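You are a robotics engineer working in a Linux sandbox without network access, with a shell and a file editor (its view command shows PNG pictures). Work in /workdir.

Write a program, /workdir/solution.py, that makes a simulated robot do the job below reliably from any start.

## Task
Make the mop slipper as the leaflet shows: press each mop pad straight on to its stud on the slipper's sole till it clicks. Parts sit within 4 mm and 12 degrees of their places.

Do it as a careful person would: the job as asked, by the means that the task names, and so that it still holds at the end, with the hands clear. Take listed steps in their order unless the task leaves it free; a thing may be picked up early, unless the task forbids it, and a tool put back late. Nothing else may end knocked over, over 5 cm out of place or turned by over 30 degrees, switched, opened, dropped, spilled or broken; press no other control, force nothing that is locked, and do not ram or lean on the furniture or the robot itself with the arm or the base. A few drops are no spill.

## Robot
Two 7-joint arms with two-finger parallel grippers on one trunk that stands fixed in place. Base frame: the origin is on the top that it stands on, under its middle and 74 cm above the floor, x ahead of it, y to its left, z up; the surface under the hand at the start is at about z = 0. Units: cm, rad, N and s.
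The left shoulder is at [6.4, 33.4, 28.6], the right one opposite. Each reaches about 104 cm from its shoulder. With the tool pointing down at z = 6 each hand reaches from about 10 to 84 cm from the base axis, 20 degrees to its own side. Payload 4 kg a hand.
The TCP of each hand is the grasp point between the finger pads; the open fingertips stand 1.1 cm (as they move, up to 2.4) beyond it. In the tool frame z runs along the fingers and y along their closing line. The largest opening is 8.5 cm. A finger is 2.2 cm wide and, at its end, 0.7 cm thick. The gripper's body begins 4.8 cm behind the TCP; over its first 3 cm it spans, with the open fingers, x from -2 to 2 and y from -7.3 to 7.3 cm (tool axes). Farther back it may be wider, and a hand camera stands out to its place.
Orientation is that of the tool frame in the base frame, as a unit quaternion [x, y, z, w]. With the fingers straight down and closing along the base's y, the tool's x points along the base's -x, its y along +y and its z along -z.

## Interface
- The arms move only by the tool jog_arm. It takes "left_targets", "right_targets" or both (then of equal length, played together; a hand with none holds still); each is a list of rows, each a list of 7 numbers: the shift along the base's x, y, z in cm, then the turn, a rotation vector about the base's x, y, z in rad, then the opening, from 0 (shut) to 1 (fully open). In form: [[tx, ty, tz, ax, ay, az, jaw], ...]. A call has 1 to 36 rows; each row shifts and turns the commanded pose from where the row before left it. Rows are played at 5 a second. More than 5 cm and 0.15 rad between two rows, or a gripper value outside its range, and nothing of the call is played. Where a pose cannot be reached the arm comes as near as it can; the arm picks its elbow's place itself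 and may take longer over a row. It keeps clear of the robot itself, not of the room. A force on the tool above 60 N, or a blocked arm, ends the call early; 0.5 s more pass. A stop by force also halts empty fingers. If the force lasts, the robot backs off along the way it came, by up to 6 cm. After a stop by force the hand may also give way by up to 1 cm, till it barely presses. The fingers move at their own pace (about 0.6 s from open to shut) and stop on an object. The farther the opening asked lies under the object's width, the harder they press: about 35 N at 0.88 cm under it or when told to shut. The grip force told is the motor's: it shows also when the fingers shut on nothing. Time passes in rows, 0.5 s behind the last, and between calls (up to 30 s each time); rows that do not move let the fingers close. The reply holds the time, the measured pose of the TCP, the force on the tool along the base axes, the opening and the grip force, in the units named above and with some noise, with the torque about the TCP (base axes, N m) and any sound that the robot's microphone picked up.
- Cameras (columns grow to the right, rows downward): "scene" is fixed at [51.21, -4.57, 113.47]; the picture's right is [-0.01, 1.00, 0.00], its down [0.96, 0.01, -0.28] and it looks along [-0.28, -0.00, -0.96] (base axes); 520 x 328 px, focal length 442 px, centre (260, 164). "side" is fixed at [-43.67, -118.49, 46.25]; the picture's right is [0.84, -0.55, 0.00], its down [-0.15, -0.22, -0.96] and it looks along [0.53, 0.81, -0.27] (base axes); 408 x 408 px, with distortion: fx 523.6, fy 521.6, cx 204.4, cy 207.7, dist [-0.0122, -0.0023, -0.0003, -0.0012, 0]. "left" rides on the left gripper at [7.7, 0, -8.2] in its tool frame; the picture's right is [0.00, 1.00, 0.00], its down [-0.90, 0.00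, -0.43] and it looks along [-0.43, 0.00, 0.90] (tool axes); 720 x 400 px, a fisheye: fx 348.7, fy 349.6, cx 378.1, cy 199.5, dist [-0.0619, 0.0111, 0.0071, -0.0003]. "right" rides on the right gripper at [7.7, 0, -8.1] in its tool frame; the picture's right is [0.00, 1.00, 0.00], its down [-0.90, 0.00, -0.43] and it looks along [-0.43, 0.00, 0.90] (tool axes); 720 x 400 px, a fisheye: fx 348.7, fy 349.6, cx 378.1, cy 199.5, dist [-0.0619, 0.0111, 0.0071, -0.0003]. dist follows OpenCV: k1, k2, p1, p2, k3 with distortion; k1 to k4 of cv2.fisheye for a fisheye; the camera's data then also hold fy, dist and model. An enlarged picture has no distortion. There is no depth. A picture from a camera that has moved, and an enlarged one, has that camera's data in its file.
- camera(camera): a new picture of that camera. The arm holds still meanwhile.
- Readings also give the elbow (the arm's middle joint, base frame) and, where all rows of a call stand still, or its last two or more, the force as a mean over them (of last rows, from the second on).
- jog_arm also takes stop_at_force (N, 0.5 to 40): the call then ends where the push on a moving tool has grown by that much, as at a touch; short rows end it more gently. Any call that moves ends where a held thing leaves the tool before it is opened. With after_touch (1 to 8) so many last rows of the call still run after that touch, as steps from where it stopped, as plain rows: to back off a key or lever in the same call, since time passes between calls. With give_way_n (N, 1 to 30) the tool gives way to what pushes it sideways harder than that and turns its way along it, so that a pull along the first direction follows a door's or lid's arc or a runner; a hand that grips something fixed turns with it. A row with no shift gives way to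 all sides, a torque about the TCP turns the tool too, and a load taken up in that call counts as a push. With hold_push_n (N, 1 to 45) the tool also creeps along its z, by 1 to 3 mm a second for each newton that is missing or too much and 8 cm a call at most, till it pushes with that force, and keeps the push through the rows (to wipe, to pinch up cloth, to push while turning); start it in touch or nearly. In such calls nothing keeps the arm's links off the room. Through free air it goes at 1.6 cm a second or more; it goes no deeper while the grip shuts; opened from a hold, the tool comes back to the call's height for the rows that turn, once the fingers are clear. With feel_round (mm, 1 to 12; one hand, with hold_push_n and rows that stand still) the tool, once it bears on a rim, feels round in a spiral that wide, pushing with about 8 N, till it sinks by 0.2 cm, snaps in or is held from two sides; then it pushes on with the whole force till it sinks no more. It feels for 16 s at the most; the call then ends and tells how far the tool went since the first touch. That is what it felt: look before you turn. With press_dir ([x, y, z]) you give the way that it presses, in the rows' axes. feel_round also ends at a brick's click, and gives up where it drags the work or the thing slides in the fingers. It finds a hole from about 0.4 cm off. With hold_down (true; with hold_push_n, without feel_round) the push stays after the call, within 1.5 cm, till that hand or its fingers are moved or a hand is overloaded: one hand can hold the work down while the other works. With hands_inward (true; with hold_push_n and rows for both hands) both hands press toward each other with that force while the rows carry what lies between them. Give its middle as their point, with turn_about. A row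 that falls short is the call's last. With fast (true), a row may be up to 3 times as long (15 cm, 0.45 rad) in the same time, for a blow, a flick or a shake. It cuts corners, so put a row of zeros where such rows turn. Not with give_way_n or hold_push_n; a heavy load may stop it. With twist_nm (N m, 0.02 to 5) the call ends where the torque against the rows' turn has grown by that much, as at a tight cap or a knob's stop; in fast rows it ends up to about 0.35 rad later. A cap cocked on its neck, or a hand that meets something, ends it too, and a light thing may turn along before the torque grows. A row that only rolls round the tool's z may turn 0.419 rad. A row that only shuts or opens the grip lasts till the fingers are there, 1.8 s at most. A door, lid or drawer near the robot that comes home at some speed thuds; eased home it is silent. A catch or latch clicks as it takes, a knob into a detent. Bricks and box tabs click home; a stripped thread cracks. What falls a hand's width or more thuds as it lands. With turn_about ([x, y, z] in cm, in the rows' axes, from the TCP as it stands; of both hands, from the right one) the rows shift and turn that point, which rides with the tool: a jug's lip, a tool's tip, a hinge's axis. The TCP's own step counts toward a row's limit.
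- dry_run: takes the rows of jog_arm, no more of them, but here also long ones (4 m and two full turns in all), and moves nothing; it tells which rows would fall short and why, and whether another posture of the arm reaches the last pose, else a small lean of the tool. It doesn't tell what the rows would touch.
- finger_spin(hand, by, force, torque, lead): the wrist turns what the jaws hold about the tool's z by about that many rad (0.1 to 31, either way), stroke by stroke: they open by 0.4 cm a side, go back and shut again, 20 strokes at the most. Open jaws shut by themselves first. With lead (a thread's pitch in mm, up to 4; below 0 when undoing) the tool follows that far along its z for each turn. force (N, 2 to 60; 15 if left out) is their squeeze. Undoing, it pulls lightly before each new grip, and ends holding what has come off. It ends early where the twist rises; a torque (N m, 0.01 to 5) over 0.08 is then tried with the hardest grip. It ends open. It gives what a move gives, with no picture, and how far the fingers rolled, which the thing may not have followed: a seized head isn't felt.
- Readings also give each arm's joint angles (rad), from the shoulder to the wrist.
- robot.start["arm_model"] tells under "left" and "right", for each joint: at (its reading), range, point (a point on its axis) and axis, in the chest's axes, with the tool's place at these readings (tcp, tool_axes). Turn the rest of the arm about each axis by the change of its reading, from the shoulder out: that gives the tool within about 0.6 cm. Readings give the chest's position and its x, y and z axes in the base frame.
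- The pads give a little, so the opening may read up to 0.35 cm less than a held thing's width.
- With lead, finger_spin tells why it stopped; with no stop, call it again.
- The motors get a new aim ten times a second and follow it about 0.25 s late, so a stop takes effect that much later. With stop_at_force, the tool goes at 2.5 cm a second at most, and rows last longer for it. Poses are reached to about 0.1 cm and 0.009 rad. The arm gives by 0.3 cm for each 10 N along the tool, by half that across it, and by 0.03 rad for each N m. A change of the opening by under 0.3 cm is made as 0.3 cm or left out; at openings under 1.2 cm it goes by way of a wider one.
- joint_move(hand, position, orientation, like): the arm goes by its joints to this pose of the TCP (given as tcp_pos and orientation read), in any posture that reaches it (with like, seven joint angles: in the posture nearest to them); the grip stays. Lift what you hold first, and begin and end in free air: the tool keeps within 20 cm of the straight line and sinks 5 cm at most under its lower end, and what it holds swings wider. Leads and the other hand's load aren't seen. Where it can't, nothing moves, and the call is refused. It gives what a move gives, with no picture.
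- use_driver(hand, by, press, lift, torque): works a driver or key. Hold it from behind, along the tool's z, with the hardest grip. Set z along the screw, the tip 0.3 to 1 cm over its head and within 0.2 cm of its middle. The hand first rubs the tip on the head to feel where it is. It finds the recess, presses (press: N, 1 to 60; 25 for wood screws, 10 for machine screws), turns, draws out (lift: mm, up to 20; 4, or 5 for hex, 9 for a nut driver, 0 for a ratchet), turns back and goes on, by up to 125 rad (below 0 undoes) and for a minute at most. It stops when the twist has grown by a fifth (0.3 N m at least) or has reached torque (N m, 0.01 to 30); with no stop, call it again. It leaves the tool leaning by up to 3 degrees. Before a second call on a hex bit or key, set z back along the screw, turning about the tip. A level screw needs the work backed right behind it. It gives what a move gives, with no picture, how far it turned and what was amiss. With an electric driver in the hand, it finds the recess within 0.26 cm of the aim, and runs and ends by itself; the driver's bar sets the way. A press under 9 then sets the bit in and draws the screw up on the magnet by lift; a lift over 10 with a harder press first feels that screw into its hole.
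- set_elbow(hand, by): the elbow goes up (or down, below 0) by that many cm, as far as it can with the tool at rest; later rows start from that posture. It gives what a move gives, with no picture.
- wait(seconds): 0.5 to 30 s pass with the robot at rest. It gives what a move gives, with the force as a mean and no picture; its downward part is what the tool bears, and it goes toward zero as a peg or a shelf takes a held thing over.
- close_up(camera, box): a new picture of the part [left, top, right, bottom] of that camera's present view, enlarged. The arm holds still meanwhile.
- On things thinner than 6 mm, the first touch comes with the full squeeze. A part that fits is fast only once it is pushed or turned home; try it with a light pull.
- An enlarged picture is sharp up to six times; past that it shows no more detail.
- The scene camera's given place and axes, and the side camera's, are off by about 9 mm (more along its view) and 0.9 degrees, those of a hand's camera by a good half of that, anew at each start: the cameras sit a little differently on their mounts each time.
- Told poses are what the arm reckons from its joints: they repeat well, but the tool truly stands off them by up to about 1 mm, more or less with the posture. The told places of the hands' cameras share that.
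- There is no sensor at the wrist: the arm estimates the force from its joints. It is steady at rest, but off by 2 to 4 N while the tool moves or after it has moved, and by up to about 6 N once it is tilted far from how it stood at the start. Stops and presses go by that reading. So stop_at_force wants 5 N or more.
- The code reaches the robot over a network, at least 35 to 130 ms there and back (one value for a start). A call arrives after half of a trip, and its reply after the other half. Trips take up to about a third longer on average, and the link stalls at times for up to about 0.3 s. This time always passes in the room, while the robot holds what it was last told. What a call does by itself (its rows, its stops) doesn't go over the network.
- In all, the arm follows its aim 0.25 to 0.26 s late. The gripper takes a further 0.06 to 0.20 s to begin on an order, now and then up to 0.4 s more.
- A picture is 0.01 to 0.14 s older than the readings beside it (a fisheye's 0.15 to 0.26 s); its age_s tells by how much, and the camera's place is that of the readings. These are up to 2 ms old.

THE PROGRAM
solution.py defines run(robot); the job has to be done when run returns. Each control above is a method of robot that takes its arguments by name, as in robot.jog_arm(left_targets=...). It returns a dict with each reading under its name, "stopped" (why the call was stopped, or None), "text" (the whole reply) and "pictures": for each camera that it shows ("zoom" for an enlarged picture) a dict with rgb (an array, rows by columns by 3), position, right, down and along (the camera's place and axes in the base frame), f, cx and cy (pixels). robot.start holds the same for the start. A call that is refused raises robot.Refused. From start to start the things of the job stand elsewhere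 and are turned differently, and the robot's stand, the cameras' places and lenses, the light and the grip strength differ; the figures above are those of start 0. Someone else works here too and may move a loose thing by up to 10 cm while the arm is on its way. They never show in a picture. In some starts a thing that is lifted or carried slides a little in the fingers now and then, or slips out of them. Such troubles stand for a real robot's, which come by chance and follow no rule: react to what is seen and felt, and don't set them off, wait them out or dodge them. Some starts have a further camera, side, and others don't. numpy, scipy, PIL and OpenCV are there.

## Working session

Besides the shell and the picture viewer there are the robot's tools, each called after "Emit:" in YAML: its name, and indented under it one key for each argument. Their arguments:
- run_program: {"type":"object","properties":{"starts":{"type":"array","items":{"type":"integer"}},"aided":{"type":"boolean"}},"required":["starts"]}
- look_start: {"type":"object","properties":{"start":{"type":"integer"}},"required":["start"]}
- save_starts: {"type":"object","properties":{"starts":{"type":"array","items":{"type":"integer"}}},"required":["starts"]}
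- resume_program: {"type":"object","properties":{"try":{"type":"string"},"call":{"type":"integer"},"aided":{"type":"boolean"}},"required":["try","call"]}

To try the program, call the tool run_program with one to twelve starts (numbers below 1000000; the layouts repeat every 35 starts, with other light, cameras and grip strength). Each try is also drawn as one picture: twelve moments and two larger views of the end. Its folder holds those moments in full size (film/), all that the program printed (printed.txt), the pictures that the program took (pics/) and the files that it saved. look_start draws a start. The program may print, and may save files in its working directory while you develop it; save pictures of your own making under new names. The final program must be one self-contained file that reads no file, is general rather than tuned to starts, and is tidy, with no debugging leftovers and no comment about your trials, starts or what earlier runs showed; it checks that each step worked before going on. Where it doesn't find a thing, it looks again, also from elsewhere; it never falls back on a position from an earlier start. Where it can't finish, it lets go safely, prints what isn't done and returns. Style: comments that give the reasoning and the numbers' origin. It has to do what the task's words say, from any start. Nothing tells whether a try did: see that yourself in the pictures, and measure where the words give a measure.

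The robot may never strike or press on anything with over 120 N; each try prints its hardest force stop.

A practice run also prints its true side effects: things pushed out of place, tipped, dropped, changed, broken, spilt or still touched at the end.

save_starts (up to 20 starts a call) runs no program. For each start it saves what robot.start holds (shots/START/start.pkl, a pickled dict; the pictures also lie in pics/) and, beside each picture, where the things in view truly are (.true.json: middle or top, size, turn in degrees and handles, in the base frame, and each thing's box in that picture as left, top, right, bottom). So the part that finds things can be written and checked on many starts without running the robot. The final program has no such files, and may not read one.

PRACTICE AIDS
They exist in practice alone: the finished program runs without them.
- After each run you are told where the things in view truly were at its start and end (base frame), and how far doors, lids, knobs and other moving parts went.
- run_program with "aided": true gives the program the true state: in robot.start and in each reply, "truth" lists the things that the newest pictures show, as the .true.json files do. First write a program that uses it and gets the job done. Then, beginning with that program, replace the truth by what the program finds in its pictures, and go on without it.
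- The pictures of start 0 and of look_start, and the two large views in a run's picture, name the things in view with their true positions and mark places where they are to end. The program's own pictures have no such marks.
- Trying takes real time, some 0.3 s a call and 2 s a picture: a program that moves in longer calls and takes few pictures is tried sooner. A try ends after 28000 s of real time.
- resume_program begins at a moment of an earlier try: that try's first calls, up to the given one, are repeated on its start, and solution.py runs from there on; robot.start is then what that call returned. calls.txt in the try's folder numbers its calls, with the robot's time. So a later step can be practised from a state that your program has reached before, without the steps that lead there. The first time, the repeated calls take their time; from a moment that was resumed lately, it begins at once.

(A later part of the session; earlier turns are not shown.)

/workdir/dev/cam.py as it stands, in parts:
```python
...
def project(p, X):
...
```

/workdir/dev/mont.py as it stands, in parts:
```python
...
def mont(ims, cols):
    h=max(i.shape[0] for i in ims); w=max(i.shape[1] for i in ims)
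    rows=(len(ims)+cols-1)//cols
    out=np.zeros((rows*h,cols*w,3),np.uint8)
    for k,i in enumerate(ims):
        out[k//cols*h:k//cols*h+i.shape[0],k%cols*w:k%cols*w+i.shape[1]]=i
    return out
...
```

View /workdir/dev/v.png

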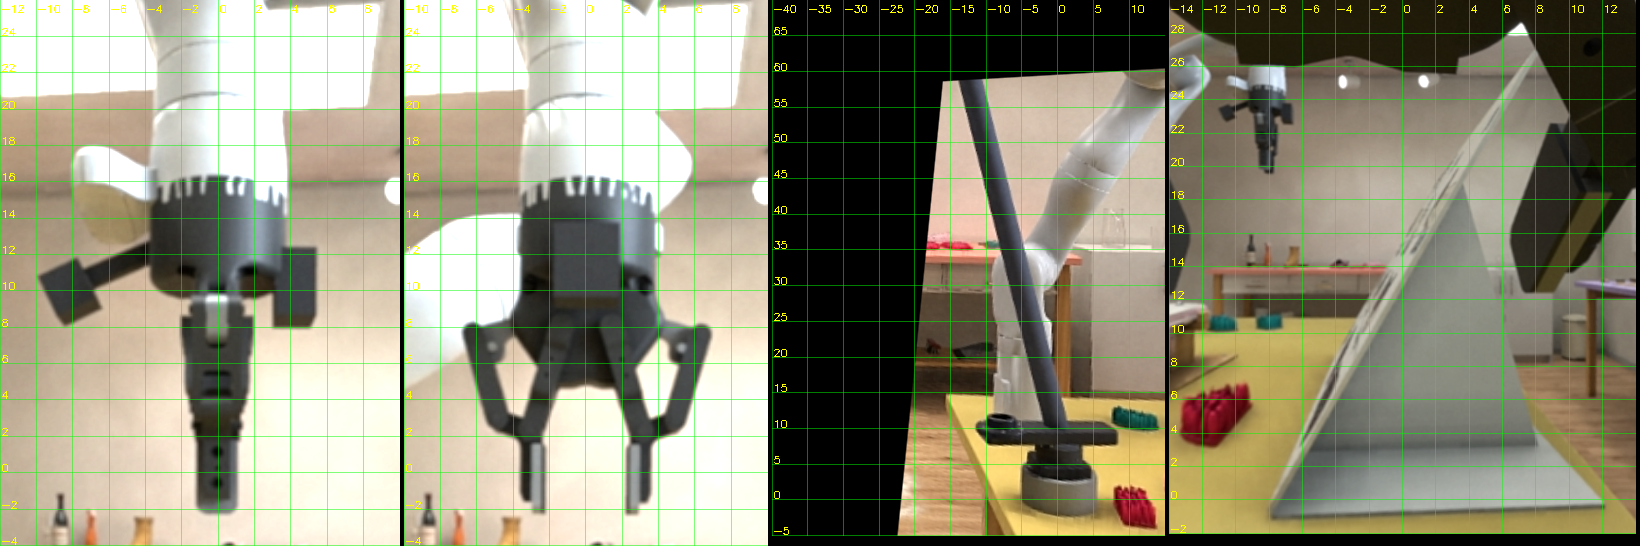

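```bash
cd /workdir/dev; cat > p1_kin.py <<'EOF'
# ------------------------------------------------------------------ the robot
# How far the fingertips stand beyond the TCP at each opening (felt on the table).
TIP_OPENINGS, TIP_REACH = (0, 2, 4, 5, 6, 8.5), (2.37, 2.38, 2.21, 2.07, 1.87, 1.08)
FULL_OPENING = 8.5
JOINT_SPARE = 0.12          # rad kept from each joint's end, so straight moves can follow


def spin(angle):
    """The 2-D rotation by an angle."""
    return np.array([[np.cos(angle), -np.sin(angle)], [np.sin(angle), np.cos(angle)]])


def wrap(angle, period=2 * np.pi):
    return (angle + period / 2) % period - period / 2


def placed(pose, points):
    """Points given in the frame pose = (x, y, yaw), in the base frame; z is kept."""
    out = np.array(points, float)
    out[..., :2] = out[..., :2] @ spin(pose[2]).T + pose[:2]
    return out


def tool_axes(yaw, tilt=0.0, lean=0.0):
    """Fingers down, camera looking toward yaw. Tilt swings the fingers that way, lean sideways."""
    return Rotation.from_euler("ZYX", [yaw, -tilt, lean]).as_matrix() @ np.diag([-1.0, 1, -1])


def tip_reach(opening):
    return float(np.interp(opening, TIP_OPENINGS, TIP_REACH))


def hand_balls(opening):
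    """The hand as balls (x, y, z, radius) in tool axes, measured on pictures of it."""
    y, z = opening / 2, tip_reach(opening)
    finger = [(-.55, y + .5, z - .55, .55), (.55, y + .5, z - .55, .55), (0, y + .6, z - 1.7, 1.1),
              (0, y + .7, z - 3.2, 1.1), (0, y + 1.8, z - 5, 1.5), (0, y / 2 + 4, -5.2, 1.4),
              (0, 5.7, -7.3, 1.5), (0, 1.5, -7.3, 2.7), (5.8, 2.8, -16, 2.3)]
    middle = [(0, 0, -depth, 4.0) for depth in (11.5, 15, 18.5, 22, 26)]
    fittings = [(8.1, 0, -10, 2.2), (5.3, 0, -11.5, 1.4), (5.8, 0, -16, 2.3),
                (-4, 0, -9.4, 2.1), (-4, 0, -11.4, 2.1)]
    return np.array(finger + [(a, -b, c, r) for a, b, c, r in finger] + middle + fittings)


def ball_row(start, end, radius, count):
    return np.c_[np.linspace(start, end, count), np.full(count, radius)]


# The camera mast between the arms: foot, clamp, leaning rod and head.
MAST = np.vstack([[(0, 0, 1.5, 4.9), (0, 0, 5.5, 3.8), (-19, 0, 84, 9)],
                  ball_row((-7, 0, 9), (5.5, 0, 9), 2.3, 7),
                  ball_row((0, 0, 11), (-17, 0, 78), 2.3, 24)])


class Arm:
    """Kinematics of one arm from the robot's own arm model. Postures come as rows of q."""

    def __init__(self, model, chest):
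        self.axis = np.array(model["axis"]) / np.linalg.norm(model["axis"], axis=1)[:, None]
        self.point = np.array(model["point"]) + chest
        self.at = np.array(model["at"])
        self.low, self.high = np.array(model["range"]).T
        self.tcp = np.array(model["tcp"]) + chest
        self.tool = Rotation.from_matrix(np.transpose(model["tool_axes"])).as_matrix()
        self.cross = np.array([np.cross(np.eye(3), a) for a in self.axis])
        self.foot = self.point[0] * (1, 1, 0)
        p, a = self.point, self.axis
        links = [ball_row(self.foot + (0, 0, 3), p[0] - (0, 0, 2), 4.9, 4),
                 np.vstack([ball_row(p[0] + (0, 0, 2), p[0] + (0, 0, 7), 4.9, 2),
                            ball_row(p[1] - 2.3 * a[1], p[1] + 2.3 * a[1], 5, 2)]),
                 ball_row(p[1], p[2], 5, 5)[1:],
                 np.vstack([ball_row(p[2], p[3], 5, 5)[1:-1],
                            ball_row(p[3] - 2.3 * a[3], p[3] + 2.3 * a[3], 5, 2)]),
                 ball_row(p[3], p[4], 4.6, 5)[1:],
                 np.vstack([ball_row(p[4], p[5], 4.1, 3)[1:-1],
                            ball_row(p[5] - 1.6 * a[5], p[5] + 1.6 * a[5], 4, 2)])]
        self.link_balls = np.vstack(links)
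        self.link = np.concatenate([np.full(len(b), k) for k, b in enumerate(links)])

    def frames(self, q):
        """How each link (0 is the foot) is turned and shifted from its place in the model."""
        turns, shifts = [np.tile(np.eye(3), (len(q), 1, 1))], [np.zeros((len(q), 3))]
        for j, cross in enumerate(self.cross):
            angle = (q[:, j] - self.at[j])[:, None, None]
            turn = turns[j] @ (np.eye(3) + np.sin(angle) * cross + (1 - np.cos(angle)) * (cross @ cross))
            shifts.append(shifts[j] + (turns[j] - turn) @ self.point[j])
            turns.append(turn)
        return np.stack(turns, 1), np.stack(shifts, 1)

    def pose(self, q):
        turns, shifts = self.frames(np.atleast_2d(q))
        return turns[:, 7] @ self.tcp + shifts[:, 7], turns[:, 7] @ self.tool

    def balls(self, q, tool_balls):
        """Centres (postures x balls x 3) and radii of the links' balls, then the tool's."""
        turns, shifts = self.frames(np.atleast_2d(q))
        home = np.vstack([self.link_balls[:, :3], tool_balls[:, :3] @ self.tool.T + self.tcp])
        link = np.r_[self.link, np.full(len(tool_balls), 7)]
        centres = np.einsum("nbij,bj->nbi", turns[:, link], home) + shifts[:, link]
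        return centres, np.r_[self.link_balls[:, 3], tool_balls[:, 3]]

    def solve(self, q, position, axes, steps=25):
        """Damped least squares from the postures q. Returns postures and which of them hold."""
        q = np.array(q, float)
        lever = 20.0                                    # cm that a radian of error counts as
        for step in range(steps + 1):
            turns, shifts = self.frames(q)
            tcp = turns[:, 7] @ self.tcp + shifts[:, 7]
            twist = Rotation.from_matrix(axes @ (turns[:, 7] @ self.tool).transpose(0, 2, 1))
            error = np.c_[position - tcp, lever * twist.as_rotvec()]
            if step == steps:
                break
            axis = np.einsum("njab,jb->nja", turns[:, :7], self.axis)
            point = np.einsum("njab,jb->nja", turns[:, :7], self.point) + shifts[:, :7]
            jacobian = np.dstack([np.cross(axis, tcp[:, None] - point), lever * axis])
            square = jacobian.transpose(0, 2, 1) @ jacobian + 0.5 * np.eye(6)
            change = (jacobian @ np.linalg.solve(square, error[..., None]))[..., 0]
            q = wrap(q + change / np.maximum(1, np.abs(change).max(1) / 0.5)[:, None])
            q[:, 1::2] = np.clip(q[:, 1::2], self.low[1::2], self.high[1::2])
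        inside = (q > self.low + JOINT_SPARE) & (q < self.high - JOINT_SPARE)
        return q, inside.all(1) & (np.abs(error).max(1) < 0.05)
EOF
cat > p0_head.py <<'EOF'
import itertools
from dataclasses import dataclass

import cv2
import numpy as np
from scipy.optimize import least_squares, minimize
from scipy.spatial import ConvexHull
from scipy.spatial.transform import Rotation

EOF
python3 - <<'EOF'
exec(open('p0_head.py').read()+open('p1_kin.py').read())
from cam import project; from mont import mont; import pickle
ims=[]
for s,c in ((4,'scene'),(18,'scene'),(20,'scene'),(22,'scene'),(1,'scene'),(0,'side')):
    st=pickle.load(open(f'../shots/{s}/start.pkl','rb'));p=st['pictures'][c];im=p['rgb'][:,:,::-1].copy()
    B=[MAST]
    for h in ('left','right'):
        a=Arm(st['arm_model'][h],np.array(st['chest position']));cc,r=a.balls(st[h+'_joint angles'],hand_balls(8.5));B.append(np.c_[cc[0],r])
    for b in np.vstack(B):
        uv=project(p,b[:3]);d=(b[:3]-p['position'])@p['along']
        cv2.circle(im,tuple(uv.astype(int)),int(b[3]*p['f']/d+.5),(255,0,255),1)
    ims.append(im)
cv2.imwrite('v.png',mont(ims,3))
EOF
```

```text
(no output)
```

View /workdir/dev/v.png

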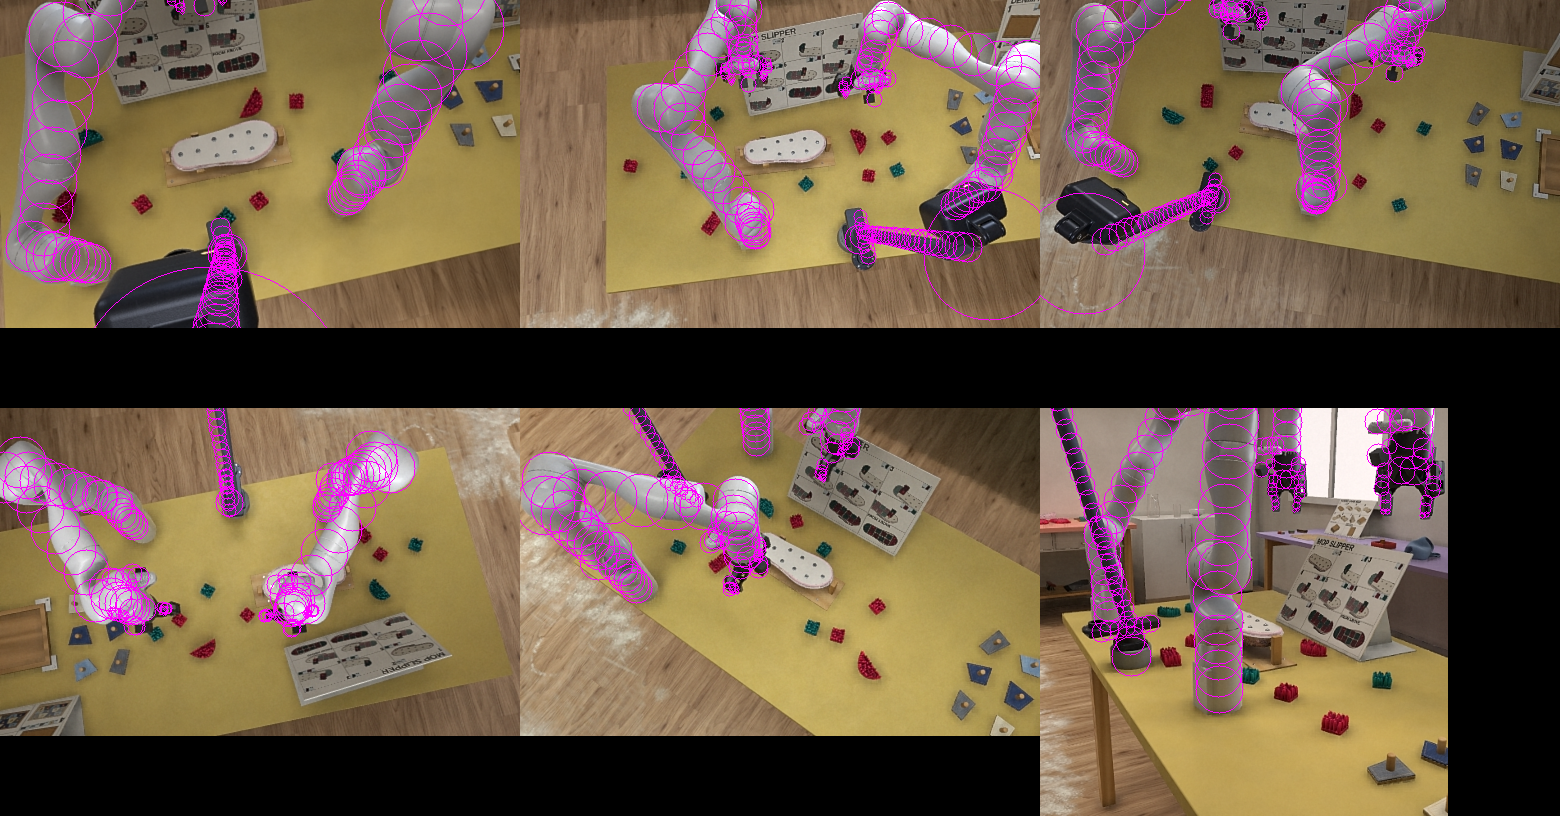

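```bash
cd /workdir/dev; python3 - <<'EOF'
import pickle, numpy as np
A=np.zeros((3,3));b=np.zeros(3)
for s,uv in ((18,(443,213)),(20,(58,207)),(11,(65,180))):
    p=pickle.load(open(f'../shots/{s}/start.pkl','rb'))['pictures']['scene']
    d=p['along']+p['right']*(uv[0]-p['cx'])/p['f']+p['down']*(uv[1]-p['cy'])/p['f'];d/=np.linalg.norm(d)
    M=np.eye(3)-np.outer(d,d);A+=M;b+=M@p['position']
print(np.linalg.solve(A,b))
EOF
sed -i 's/(-19, 0, 84, 9)/(-12, 0, 85, 7.5)/' p1_kin.py
cat > p2_room.py <<'EOF'


# ------------------------------------------------------------------- the room
@dataclass(eq=False)
class Pad:
    colour: str
    kind: str
    pose: np.ndarray        # x, y and yaw of the pad's own frame
    blur: float = 0.0       # cm that a pixel covered in the picture that gave the pose


class Room:
    """What is known to stand on the table, and how far points are from it."""

    def __init__(self, feet):
        self.feet = feet
        self.slipper = None
        self.leaflet = None
        self.pads = []      # lying loose
        self.seated = {}    # by their number in SLOTS
        self.visited = []   # places where things of the job were seen

    def boxes(self, without=None):
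        """Rows of x, y, yaw, half length, half width, top and corner radius."""
        rows = []
        if self.slipper is not None:
            rows += [(*self.slipper, *box) for box in SLIPPER_BOXES]
        for pads, floor in ((self.pads, 0), (self.seated.values(), SOLE_Z)):
            rows += [(*pad.pose, *SHAPES[pad.kind].half, floor + PAD_HEIGHT, 1.0)
                     for pad in pads if pad is not without]
        return np.array(rows).reshape(-1, 7)

    def box_distance(self, points, without=None):
        x, y, yaw, length, width, top, corner = self.boxes(without).T
        dx, dy = points[..., :1] - x, points[..., 1:2] - y
        along = np.abs(dx * np.cos(yaw) + dy * np.sin(yaw)) - length + corner
        across = np.abs(dy * np.cos(yaw) - dx * np.sin(yaw)) - width + corner
        side = outside(along, across) - corner
        return outside(side, points[..., 2:] - top).min(-1, initial=np.inf)

    def leaflet_distance(self, points):
        """The leaflet on its stand is a wedge."""
        if self.leaflet is None:
            return np.full(points.shape[:-1], np.inf)
        x, y = np.moveaxis((points[..., :2] - self.leaflet[:2]) @ spin(self.leaflet[2]), -1, 0)
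        z = points[..., 2]
        front = z * np.sin(LEAFLET_LEAN) - y * np.cos(LEAFLET_LEAN)
        wedge = np.maximum(np.maximum(front, y - LEAFLET_DEPTH), z - LEAFLET_TOP)
        return outside(np.abs(x) - LEAFLET_SIZE[0] / 2, wedge)

    def unknown_distance(self, points):
        """Away from the job's own things, anything as tall as a leaflet may stand."""
        known = [foot[:2] for foot in self.feet] + [(-1, 0)]
        if self.leaflet is not None:
            known += self.visited
        planes = ConvexHull(known).equations
        beyond = (points[..., :2] @ planes[:, :2].T + planes[:, 2]).max(-1)
        return np.maximum(15 - beyond, points[..., 2] - LEAFLET_TOP - 1)

    def distance(self, points, without=None):
        return np.minimum.reduce([self.box_distance(points, without), self.leaflet_distance(points),
                                  self.unknown_distance(points)])


def outside(a, b):
    """Distance to a corner, from the signed distances to its two faces."""
    return np.hypot(np.maximum(a, 0), np.maximum(b, 0)) + np.minimum(np.maximum(a, b), 0)


class Planner:
    """Finds clear postures and paths for one arm while the other one stands still."""

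    def __init__(self, arm, room, robot_balls, tool_balls, rng, without=None):
        self.arm, self.room, self.rng = arm, room, rng
        self.robot_balls, self.tool_balls, self.without = robot_balls, tool_balls, without
        self.link = np.r_[arm.link, np.full(len(tool_balls), 7)]

    def gap(self, q):
        """The least distance of each posture from the room, the rest of the robot and itself."""
        centres, radii = self.arm.balls(q, self.tool_balls)
        moving = self.link >= 2
        points, size = centres[:, moving], radii[moving]
        # Near the table only the fingertips may come close: they count as 2 cm higher.
        table = points[..., 2] + np.where(size < 0.6, 2, 0)
        others = cdist(points.reshape(-1, 3), self.robot_balls[:, :3]) - self.robot_balls[:, 3]
        gap = np.minimum.reduce([self.room.distance(points, self.without), table,
                                 others.min(1).reshape(table.shape)]) - size
        far, near = self.link >= 6, self.link <= 2
        own = np.linalg.norm(centres[:, far, None] - centres[:, None, near], axis=-1)
        own -= radii[far, None] + radii[near]
        return np.minimum(gap.min(1), own.min((1, 2)))

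    def postures(self, now, stations, axes, least=0.5, tries=24):
        """Postures from which the tool can go straight through each list of stations.

        Returns, for those with a gap of at least `least`, the list's number, the posture
        at its first station and a cost that grows as the gap shrinks.
        """
        stations, axes = np.array(stations, float), np.array(axes)
        which = np.repeat(np.arange(len(stations)), tries)
        q = self.rng.uniform(self.arm.low, self.arm.high, (len(which), 7)) * (1, .6, 1, 1, 1, .8, 1)
        near = np.arange(len(q)) % tries < tries // 3
        q[near] = now + self.rng.normal(0, 0.4, (near.sum(), 7))
        q[::tries] = now
        gap = np.full(len(q), np.inf)
        for k in reversed(range(stations.shape[1])):
            first = k == stations.shape[1] - 1
            new, good = self.arm.solve(q, stations[which, k], axes[which], 30 if first else 6)
            good &= first | (np.abs(new - q).max(1) < 0.7)
            q, which, gap = new[good], which[good], gap[good]
            if len(q):
                gap = np.minimum(gap, self.gap(q))
                q, which, gap = q[gap > least], which[gap > least], gap[gap > least]
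            if not len(q):
                return which, q, gap
        # Costs are in radians of joint travel. Joints near their ends cost, too.
        spare = np.minimum(q - self.arm.low, self.arm.high - q).min(1)
        return which, q, 1.5 * np.maximum(3 - gap, 0) + 4 * np.maximum(0.35 - spare, 0)

    def path(self, start, goal, margin=3.0):
        """Postures from start to goal, joined by clear lines in joint space; None if none."""
        ends = np.array([start, goal])
        end_gaps = self.gap(ends)

        def clear(a, b):
            q = np.linspace(a, b, 2 + int(np.abs(b - a).max() / 0.03))
            # An end may be tighter than the margin; from there the gap has to grow.
            needed = (end_gaps - 0.3 + 2 * np.abs(q[:, None] - ends).max(2)).min(1)
            needed = np.minimum(needed, margin)
            return all((self.gap(q[k::4]) > needed[k::4]).all() for k in range(min(4, len(q))))

        route = [start, goal] if clear(start, goal) else self.grow_trees(start, goal, clear)
        if route is None:
            return None
        # Cut corners: join random points of the route wherever that is clear.
        for _ in range(40 if len(route) > 2 else 0):
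            if len(route) == 2:
                break
            i, j = np.sort(self.rng.choice(len(route) - 1, 2, replace=False))
            u, v = np.clip(self.rng.uniform(-0.7, 1, 2), 0, 1)
            a, b = route[i] + u * (route[i + 1] - route[i]), route[j + 1] + v * (route[j] - route[j + 1])
            shorter = route[:i + 1] + [a] * int(u > 0) + [b] * int(v > 0) + route[j + 1:]
            if route_cost(shorter) < route_cost(route) and clear(a, b):
                route = shorter
        return route

    def grow_trees(self, start, goal, clear):
        """Two random trees grow from the ends till they can be joined (RRT-Connect)."""
        trees = [[[start]], [[goal]]]
        for attempt in range(500):
            tree, other = trees[attempt % 2], trees[1 - attempt % 2]
            aim = start + self.rng.uniform() * (goal - start) + self.rng.normal(0, 0.3 + attempt / 200, 7)
            aim = np.clip(aim, self.arm.low + JOINT_SPARE, self.arm.high - JOINT_SPARE)
            branch = min(tree, key=lambda b: np.linalg.norm(b[-1] - aim))
            step = aim - branch[-1]
            node = branch[-1] + step * min(1, self.rng.uniform(0.2, 1) / np.abs(step).max())
            if not clear(branch[-1], node):
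                continue
            tree.append(branch + [node])
            for mate in sorted(other, key=lambda b: np.linalg.norm(b[-1] - node))[:2]:
                if clear(node, mate[-1]):
                    route = tree[-1] + mate[::-1]
                    return route[::-1] if attempt % 2 else route
        return None

    def legs(self, a, b):
        """Splits a line till joint_move's rules hold: near the chord, and sinking little."""
        tcp = self.arm.pose(np.linspace(a, b, 15))[0]
        bow = np.linalg.norm(tcp - np.linspace(tcp[0], tcp[-1], 15), axis=1).max()
        if bow < 14 and tcp[:, 2].min() > min(tcp[0, 2], tcp[-1, 2]) - 3:
            return [b]
        return self.legs(a, (a + b) / 2) + self.legs((a + b) / 2, b)


def travel(a, b):
    """The joint that turns most sets a move's time; the others count a little."""
    change = np.abs(a - b)
    return change.max(-1) + 0.1 * change.sum(-1)


def route_cost(route):
    return sum(travel(a, b) + 0.3 for a, b in zip(route, route[1:]))
EOF
sed -i 's/^from scipy.spatial.transform/from scipy.spatial.distance import cdist\nfrom scipy.spatial.transform/' p0_head.py
cat > p0b_kit.py <<'EOF'
# -------------------------------------------------------------------- the kit
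SOLE_Z, STUD_Z, PIN_Z = 8.2, 8.3, 8.6
PAD_HEIGHT = 2.6
SLIPPER_BOXES = [(14.0, 5.8, PIN_Z, 4.0), (16.0, 1.4, PIN_Z, 0.3), (7.8, 5.6, PIN_Z, 0.3), (17.2, 5.7, 1.0, 0.1)]
LEAFLET_SIZE, LEAFLET_LEAN, LEAFLET_DEPTH, LEAFLET_TOP = (42.0, 30.4), np.radians(29.5), 19.3, 26.5
class Shape:
    def __init__(s,half): s.half=half
SHAPES={'square':Shape((2,2)),'long':Shape((2,4.15)),'heel':Shape((2.2,4.15)),'toe':Shape((2.2,4.85))}

EOF
cat > exp_base.py <<'EOF'

import pickle, time
class X:
    """experiment driver built on the planner, fed by the truth"""
    def __init__(s, robot):
        s.r=robot; s.last=robot.start; st=robot.start
        s.arms={h:Arm(st['arm_model'][h],np.array(st['chest position'])) for h in ('left','right')}
        s.room=Room([a.foot for a in s.arms.values()]); s.rng=np.random.default_rng(0)
        s.w={'left':8.5,'right':8.5}; s.cmd={}
        for h in s.arms: s.sync(h)
    def load(s,T):
        s.room.pads=[]
        for t in T:
            pose=np.array([*t['centre'][:2],np.radians(t['yaw'])])
            if 'slipper' in t['name']: s.room.slipper=pose
            elif t['name']=='leaflet': s.room.leaflet=np.r_[placed(pose,[0,-9.65]),pose[2]]
            elif 'mop pad' in t['name'] and t['centre'][2]<3: s.room.pads.append(Pad(*t['name'].split()[:2],pose))
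            else: continue
            if t['name']!='leaflet': s.room.visited.append(pose[:2])
    def q(s,h): return np.array(s.last[h+'_joint angles'])
    def sync(s,h): s.cmd[h]=(np.array(s.last[h+'_tcp_pos']),Rotation.from_quat(s.last[h+'_orientation']).as_matrix())
    def planner(s,h,without=None,w=None):
        o='left' if h=='right' else 'right'; c,r=s.arms[o].balls(s.q(o),hand_balls(s.w[o]))
        return Planner(s.arms[h],s.room,np.vstack([MAST,np.c_[c[0],r]]),hand_balls(s.w[h] if w is None else w),s.rng,without)
    def show(s,h,tag=''):
        L=s.last
        print(tag,h,L['clock'],L[h+'_tcp_pos'],'F',L[h+'_contact_force'],'w',L[h+'_gripper_width'],L[h+'_grasp_force'],(L['stopped'] or '')[:70],[l[:150] for l in L['text'].split('\n') if not l.startswith(('left_','right_','chest','clock','stop')) and 'joints allow' not in l])
    def reach(s,h,stations,axes,without=None):
        P=s.planner(h,without); i,q,c=P.postures(s.q(h),stations,axes,tries=40)
        if not len(q): print('no posture',stations[0]); return None
        k=np.argmin(c+travel(q,s.q(h))); route=P.path(s.q(h),q[k])
        if route is None: print('no path'); return None
        for a,b in zip(route,route[1:]):
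            for g in P.legs(a,b):
                p,R=s.arms[h].pose(g); t0=s.last['clock']; d=np.abs(g-s.q(h)).max()
                try: s.last=s.r.joint_move(hand=h,position=p[0].tolist(),orientation=Rotation.from_matrix(R[0]).as_quat().tolist(),like=g.tolist())
                except s.r.Refused as e: print('REFUSED',e,P.gap(g)); return None
                s.cmd[h]=(p[0],R[0]); s.show(h,'jm dq %.2f t %.1f err %.3f'%(d,s.last['clock']-t0,np.abs(g-s.q(h)).max()))
        return i[k]
    def go(s,h,p=None,R=None,w=None,step=4.0,hold=0,**kw):
        p0,R0=s.cmd[h]; p=p0 if p is None else np.array(p,float); R=R0 if R is None else R
        if w is not None: s.w[h]=w
        d=p-p0; rv=Rotation.from_matrix(R@R0.T).as_rotvec(); j=s.w[h]/8.5
        n=max(1,int(np.ceil(max(np.linalg.norm(d)/step,np.linalg.norm(rv)/0.14))))
        qp=s.q(h)[None]
        for k in range(1,5): qp,_=s.arms[h].solve(qp,p0+d*k/4,Rotation.from_rotvec(rv*k/4).as_matrix()@R0,6)
        s.last=s.r.jog_arm(**{h+'_targets':[[*(d/n).tolist(),*(rv/n).tolist(),j]]*n+[[0,0,0,0,0,0,j]]*hold},**kw)
        s.cmd[h]=(p,R)
        if s.last['stopped'] or 'out of reach' in s.last['text']: s.sync(h)
        s.show(h,'go qerr %.2f'%np.abs(qp[0]-s.q(h)).max()); return s.last
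    def pic(s,h,name,box):
        r=s.r.close_up(camera=h,box=box); p=r['pictures']['zoom']
        cv2.imwrite(name+'.png',p['rgb'][:,:,::-1]); pickle.dump((p,s.last,r.get('truth')),open(name+'.pkl','wb'))
        return r
EOF
cat > e6.py <<'EOF'
def run(robot):
    x=X(robot); x.load(robot.start['truth'])
    x.go('right',x.cmd['right'][0]*[1,1,0]+[0,0,44]); x.go('left',x.cmd['left'][0]*[1,1,0]+[0,0,44])
    pad=lambda k:[p for p in x.room.pads if p.kind==k][0]
    def views(h,p,name):
        for k in range(4):
            R=tool_axes(p.pose[2]+k*np.pi/2+0.6,0.1)
            if x.reach(h,[[[*p.pose[:2],13]]],[R]) is not None:
                x.go(h,hold=1); x.pic(h,f'{name}_v{k}',[238,60,518,340])
    def pick(h,p,name,z=4.2):
        Rs=[tool_axes(p.pose[2]+np.pi/2+k*np.pi) for k in range(2)]
        k=x.reach(h,[[[*p.pose[:2],zz] for zz in (13,8,z)]]*2,Rs,p); print('pick',name,k)
        x.go(h,w=6,hold=1); x.pic(h,name+'_pre',[238,60,518,340])
        x.go(h,[*p.pose[:2],z],step=2,hold=1); x.pic(h,name+'_open',[238,80,518,360])
        x.go(h,w=0,hold=3); r=x.pic(h,name+'_held',[238,80,518,360]); print([t for t in r['truth'] if name in t['name']])
        x.go(h,[*p.pose[:2],18]); x.room.pads.remove(p)
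    def under(h,o,name):
        s=1 if h=='left' else -1
        x.reach(h,[[[34,s*12,48]]],[tool_axes(-s*np.pi/2,1.3)])
        p,R=x.cmd[h]; T=p+R[:,2]*4
        Rs=[];S=[]
        for roll in np.arange(8)*np.pi/4:
            Ro=R@np.diag([-1.,1,-1])@Rotation.from_euler('z',roll).as_matrix()@Rotation.from_euler('y',0.44).as_matrix()
            Rs.append(Ro);S.append([T+R[:,2]*22-Ro@[7.7,0,-8.2]])
        x.reach(o,S,Rs); x.go(o,hold=1); x.go(h,hold=1); x.pic(o,name+'_under',[278,100,478,300])
    def park(h):
        s=1 if h=='left' else -1
        x.reach(h,[[[12,s*68,46]]],[tool_axes(s*1.4)])
    park('right')
    p=pad('heel'); views('left',p,'heel'); pick('left',p,'heel'); under('left','right','heel')
    park('left')
    p=pad('toe'); views('right',p,'toe'); pick('right',p,'toe'); under('right','left','toe')
    park('left')
    # the robot's own margins
    for tgt,yaw in (((6,0,12),np.pi),((2,33,12),np.pi/2)):
        P=x.planner('right',w=3)
        start=np.array(tgt)+([16,0,4] if tgt[1]==0 else [12,-16,4])
        x.room.slipper=x.room.slipper
        if x.reach('right',[[start+[0,0,8]]],[tool_axes(yaw)]) is None: continue
        d=(np.array(tgt)-x.cmd['right'][0])/30
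        r=robot.dry_run(right_targets=[[*d.tolist(),0,0,0,0]]*30); print(r['text'])
        q=x.q('right')[None];g=[]
        for k in range(30):
            q,ok=x.arms['right'].solve(q,x.cmd['right'][0]+d*(k+1),x.cmd['right'][1],6)
            c,rr=x.arms['right'].balls(q,hand_balls(3)); m=P.link>=2
            g.append((k+1,round(float((cdist(c[0][m],P.robot_balls[:,:3])-P.robot_balls[:,3]-rr[m,None]).min()),1)))
        print(g)
EOF
cat p0_head.py p0b_kit.py p1_kin.py p2_room.py exp_base.py e6.py > ../solution.py
```

```text
[-11.60533903   1.0791244   82.61999167]
```

Emit:
run_program:
  starts: [0]
  aided: true

```text
start 0: the program ran to its end; ended at 93 s after 54 calls; force stops 0; side effects: ms heel is still touched; ms toe is still touched; picture: runs/009_start0/film.png
truly, at the start (base frame, cm): teal heel mop pad middle [26.6, 36.1, 1.3], turned 38.0 degrees; red long mop pad middle [8.7, -4.1, 1.3], turned -14.0 degrees; teal square mop pad middle [18.3, -25.4, 1.3], turned -56.0 degrees; red square mop pad middle [19.7, 3.9, 1.3], turned -145.0 degrees; red square mop pad middle [19.6, -37.5, 1.3], turned -67.0 degrees; teal square mop pad middle [36.2, 37.2, 1.3], turned 48.0 degrees; teal square mop pad middle [41.6, -44.0, 1.3], turned 133.0 degrees; red square mop pad middle [18.6, -53.7, 1.3], turned -158.0 degrees; red toe mop pad middle [42.2, -18.0, 1.3], turned 178.0 degrees; leaflet middle [59.8, -10.9, 13.3], turned -96.0 degrees; studded slipper middle [29.9, -6.5, 4.9], turned -96.0 degrees; grey denim patch middle [37.0, -72.4, 1.9], turned -116.0 degrees; dark denim patch middle [26.1, -71.0, 1.9], turned -74.0 degrees
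truly, at the end (base frame, cm): teal heel mop pad middle [12.0, 68.4, 43.0], turned -20.0 degrees; red long mop pad middle [8.7, -4.1, 1.3], turned -14.0 degrees; teal square mop pad middle [18.3, -25.4, 1.3], turned -56.0 degrees; red square mop pad middle [19.7, 3.9, 1.3], turned -145.0 degrees; red square mop pad middle [19.6, -37.5, 1.3], turned -67.0 degrees; teal square mop pad middle [36.2, 37.2, 1.3], turned 48.0 degrees; teal square mop pad middle [41.6, -44.0, 1.3], turned 133.0 degrees; red square mop pad middle [18.6, -53.7, 1.3], turned -158.0 degrees; red toe mop pad middle [14.0, 17.5, 21.0], turned 169.0 degrees; studded slipper middle [29.9, -6.5, 4.9], turned -96.0 degrees
 8.52 0.0  []
jm dq 0.73 t 3.2 err 0.021 right 65.1 [47.95, -15.92, 40.18] F [-1.6, 2.6, 1.5] w 8.52 0.2  []
jm dq 0.85 t 3.2 err 0.018 right 68.3 [47.31, -5.48, 45.08] F [-1.6, 1.1, -0.7] w 8.52 0.0  []
jm dq 0.88 t 3.4 err 0.052 right 71.7 [42.19, -18.02, 12.93] F [0.6, 0.6, -3.0] w 8.52 0.0  []
go qerr 0.01 right 72.7 [42.19, -18.0, 12.95] F [0.6, 0.6, -3.0] w 8.52 0.0  []
no posture [[np.float64(42.2), np.float64(-18.0), 13], [np.float64(42.2), np.float64(-18.0), 8], [np.float64(42.2), np.float64(-18.0), 4.2]]
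pick toe None
go qerr 0.01 right 74.3 [42.19, -18.0, 12.95] F [0.6, 0.6, -3.0] w 6.0 0.0  []
go qerr 0.02 right 76.2 [42.19, -18.02, 4.16] F [-1.5, 0.0, -0.8] w 6.0 0.1  []
go qerr 0.00 right 78.2 [42.19, -18.02, 4.2] F [-0.8, -1.5, -1.3] w 3.68 34.7  []
[{'name': 'red toe mop pad', 'centre': [41.7, -17.4, 1.3], 'size': [4.4, 9.7, 2.6], 'yaw': -158.0, 'tilt': 0, 'foot_top_z': [0.0, 2.6]}]
go qerr 0.01 right 79.8 [42.21, -18.04, 18.01] F [-0.4, -0.1, -3.3] w 3.68 34.6  []
REFUSED it found no way there; nothing moved [8.67284807]
no posture [array([ 43.23294142, -19.62907095,   2.42833057])]
go qerr 0.01 left 81.0 [12.04, 67.99, 46.0] F [-1.2, 0.7, -0.4] w 3.64 34.4  []
go qerr 0.00 right 82.0 [42.23, -18.04, 17.98] F [-0.3, -0.3, -3.1] w 3.68 34.5  []
jm dq 0.01 t 1.1 err 0.012 left 83.1 [12.04, 67.99, 46.0] F [-1.0, 0.8, -0.2] w 3.64 34.1  []
jm dq 1.06 t 3.5 err 0.004 right 86.6 [21.99, -0.01, 24.0] F [-0.4, -2.9, -4.2] w 3.68 34.5  []
every row is in reach
[(1, 8.4), (2, 8.3), (3, 8.2), (4, 8.2), (5, 8.1), (6, 8.1), (7, 8.0), (8, 8.0), (9, 8.0), (10, 7.9), (11, 7.9), (12, 7.9), (13, 7.9), (14, 7.8), (15, 7.8), (16, 7.4), (17, 6.8), (18, 6.1), (19, 5.5), (20, 4.9), (21, 4.2), (22, 3.6), (23, 3.0), (24, 2.4), (25, 1.8), (26, 1.2), (27, 0.7), (28, 0.2), (29, -0.2), (30, -0.5)]
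jm dq 2.04 t 6.7 err 0.088 right 93.3 [14.01, 17.0, 24.02] F [-1.0, -1.1, -2.5] w 3.68 34.3  []
right hand would fall short: row 9, 10, 11, 12, 13, 14, 15, 16, 17, 18, 19, 20, 21, 22, 23, 24, 25, 26, 27, 28, 29, 30 (row 9: the arm would meet the other arm; short by 0.6 cm and 0.0 rad; no clear posture reaches the last pose from here)
[(1, 1.7), (2, 1.3), (3, 0.9), (4, 0.5), (5, 0.1), (6, -0.3), (7, -0.7), (8, -1.2), (9, -1.6), (10, -2.0), (11, -2.4), (12, -2.7), (13, -3.0), (14, -3.6), (15, -4.2), (16, -5.0), (17, -5.7), (18, -6.2), (19, -6.3), (20, -5.7), (21, -5.4), (22, -5.6), (23, -6.0), (24, -6.2), (25, -6.2), (26, -6.0), (27, -5.6), (28, -5.2), (29, -5.1), (30, -5.4)]
```

```bash
cd /workdir; cat runs/009_start0/printed.txt | sed -e 's/F \[[^]]*\]//' | cut -c1-420
```

```text
go qerr 0.00 right 1.0 [37.39, -50.25, 44.05]  w 8.52 0.1  []
go qerr 0.01 left 2.4 [45.95, -1.97, 44.02]  w 8.52 0.1  []
jm dq 0.84 t 3.0 err 0.006 right 5.4 [11.95, -67.97, 45.95]  w 8.52 0.1  []
no posture [[np.float64(26.6), np.float64(36.1), 13]]
jm dq 1.15 t 4.2 err 0.008 left 9.6 [41.67, 19.02, 26.58]  w 8.52 0.1  []
jm dq 0.98 t 3.6 err 0.044 left 13.2 [26.57, 36.08, 12.95]  w 8.52 0.1  []
go qerr 0.01 left 14.2 [26.6, 36.07, 12.96]  w 8.52 0.0  []
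no posture [[np.float64(26.6), np.float64(36.1), 13]]
no posture [[np.float64(26.6), np.float64(36.1), 13]]
no posture [[np.float64(26.6), np.float64(36.1), 13], [np.float64(26.6), np.float64(36.1), 8], [np.float64(26.6), np.float64(36.1), 4.2]]
pick heel None
go qerr 0.01 left 15.8 [26.6, 36.07, 12.96]  w 6.04 0.0  []
go qerr 0.03 left 17.8 [26.61, 36.1, 4.2]  w 6.04 0.1  []
go qerr 0.01 left 19.8 [26.58, 36.1, 4.22]  w 3.64 34.5  []
[{'name': 'teal heel mop pad', 'centre': [25.9, 36.2, 1.3], 'size': [4.4, 8.3, 2.6], 'yaw': 61.0, 'tilt': 0, 'foot_top_z': [0.0, 2.6]}]
go qerr 0.02 left 21.3 [26.54, 36.1, 18.03]  w 3.64 34.8  []
jm dq 1.39 t 6.2 err 0.079 left 27.5 [34.02, 12.05, 48.01]  w 3.64 34.8  []
jm dq 0.84 t 3.0 err 0.008 right 30.5 [44.07, -40.2, 37.07]  w 8.52 0.0  []
jm dq 0.85 t 2.9 err 0.010 right 33.4 [36.42, -3.39, 46.27]  w 8.52 0.0  []
go qerr 0.00 right 34.5 [36.42, -3.39, 46.25]  w 8.52 0.1  []
go qerr 0.00 left 35.5 [34.01, 12.04, 47.99]  w 3.64 34.5  []
jm dq 0.90 t 3.6 err 0.035 left 39.1 [38.16, 45.99, 40.96]  w 3.64 34.6  []
jm dq 0.93 t 4.3 err 0.013 left 43.4 [12.03, 67.98, 45.99]  w 3.64 34.5  []
jm dq 1.59 t 5.4 err 0.011 right 48.8 [42.15, -18.03, 13.01]  w 8.52 0.0  []
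go qerr 0.01 right 49.8 [42.15, -18.02, 13.02]  w 8.52 0.1  []
jm dq 0.08 t 1.2 err 0.021 right 51.0 [41.85, -16.67, 12.96]  w 8.52 0.0  []
jm dq 0.68 t 2.7 err 0.031 right 53.7 [41.27, -15.95, 13.57]  w 8.52 0.1  []
jm dq 0.18 t 1.4 err 0.031 right 55.1 [42.17, -17.99, 12.98]  w 8.52 0.2  []
go qerr 0.00 right 56.1 [42.17, -17.99, 13.0]  w 8.52 0.0  []
jm dq 1.30 t 4.8 err 0.055 right 60.9 [42.2, -18.02, 12.95]  w 8.52 0.0  []
go qerr 0.01 right 61.9 [42.21, -18.01, 12.96]  w 8.52 0.0  []
jm dq 0.73 t 3.2 err 0.021 right 65.1 [47.95, -15.92, 40.18]  w 8.52 0.2  []
jm dq 0.85 t 3.2 err 0.018 right 68.3 [47.31, -5.48, 45.08]  w 8.52 0.0  []
jm dq 0.88 t 3.4 err 0.052 right 71.7 [42.19, -18.02, 12.93]  w 8.52 0.0  []
go qerr 0.01 right 72.7 [42.19, -18.0, 12.95]  w 8.52 0.0  []
no posture [[np.float64(42.2), np.float64(-18.0), 13], [np.float64(42.2), np.float64(-18.0), 8], [np.float64(42.2), np.float64(-18.0), 4.2]]
pick toe None
go qerr 0.01 right 74.3 [42.19, -18.0, 12.95]  w 6.0 0.0  []
go qerr 0.02 right 76.2 [42.19, -18.02, 4.16]  w 6.0 0.1  []
go qerr 0.00 right 78.2 [42.19, -18.02, 4.2]  w 3.68 34.7  []
[{'name': 'red toe mop pad', 'centre': [41.7, -17.4, 1.3], 'size': [4.4, 9.7, 2.6], 'yaw': -158.0, 'tilt': 0, 'foot_top_z': [0.0, 2.6]}]
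go qerr 0.01 right 79.8 [42.21, -18.04, 18.01]  w 3.68 34.6  []
REFUSED it found no way there; nothing moved [8.67284807]
no posture [array([ 43.23294142, -19.62907095,   2.42833057])]
go qerr 0.01 left 81.0 [12.04, 67.99, 46.0]  w 3.64 34.4  []
go qerr 0.00 right 82.0 [42.23, -18.04, 17.98]  w 3.68 34.5  []
jm dq 0.01 t 1.1 err 0.012 left 83.1 [12.04, 67.99, 46.0]  w 3.64 34.1  []
jm dq 1.06 t 3.5 err 0.004 right 86.6 [21.99, -0.01, 24.0]  w 3.68 34.5  []
every row is in reach
[(1, 8.4), (2, 8.3), (3, 8.2), (4, 8.2), (5, 8.1), (6, 8.1), (7, 8.0), (8, 8.0), (9, 8.0), (10, 7.9), (11, 7.9), (12, 7.9), (13, 7.9), (14, 7.8), (15, 7.8), (16, 7.4), (17, 6.8), (18, 6.1), (19, 5.5), (20, 4.9), (21, 4.2), (22, 3.6), (23, 3.0), (24, 2.4), (25, 1.8), (26, 1.2), (27, 0.7), (28, 0.2), (29, -0.2), (30, -0.5)]
jm dq 2.04 t 6.7 err 0.088 right 93.3 [14.01, 17.0, 24.02]  w 3.68 34.3  []
right hand would fall short: row 9, 10, 11, 12, 13, 14, 15, 16, 17, 18, 19, 20, 21, 22, 23, 24, 25, 26, 27, 28, 29, 30 (row 9: the arm would meet the other arm; short by 0.6 cm and 0.0 rad; no clear posture reaches the last pose from here)
[(1, 1.7), (2, 1.3), (3, 0.9), (4, 0.5), (5, 0.1), (6, -0.3), (7, -0.7), (8, -1.2), (9, -1.6), (10, -2.0), (11, -2.4), (12, -2.7), (13, -3.0), (14, -3.6), (15, -4.2), (16, -5.0), (17, -5.7), (18, -6.2), (19, -6.3), (20, -5.7), (21, -5.4), (22, -5.6), (23, -6.0), (24, -6.2), (25, -6.2), (26, -6.0), (27, -5.6), (28, -5.2), (29, -5.1), (30, -5.4)]
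```

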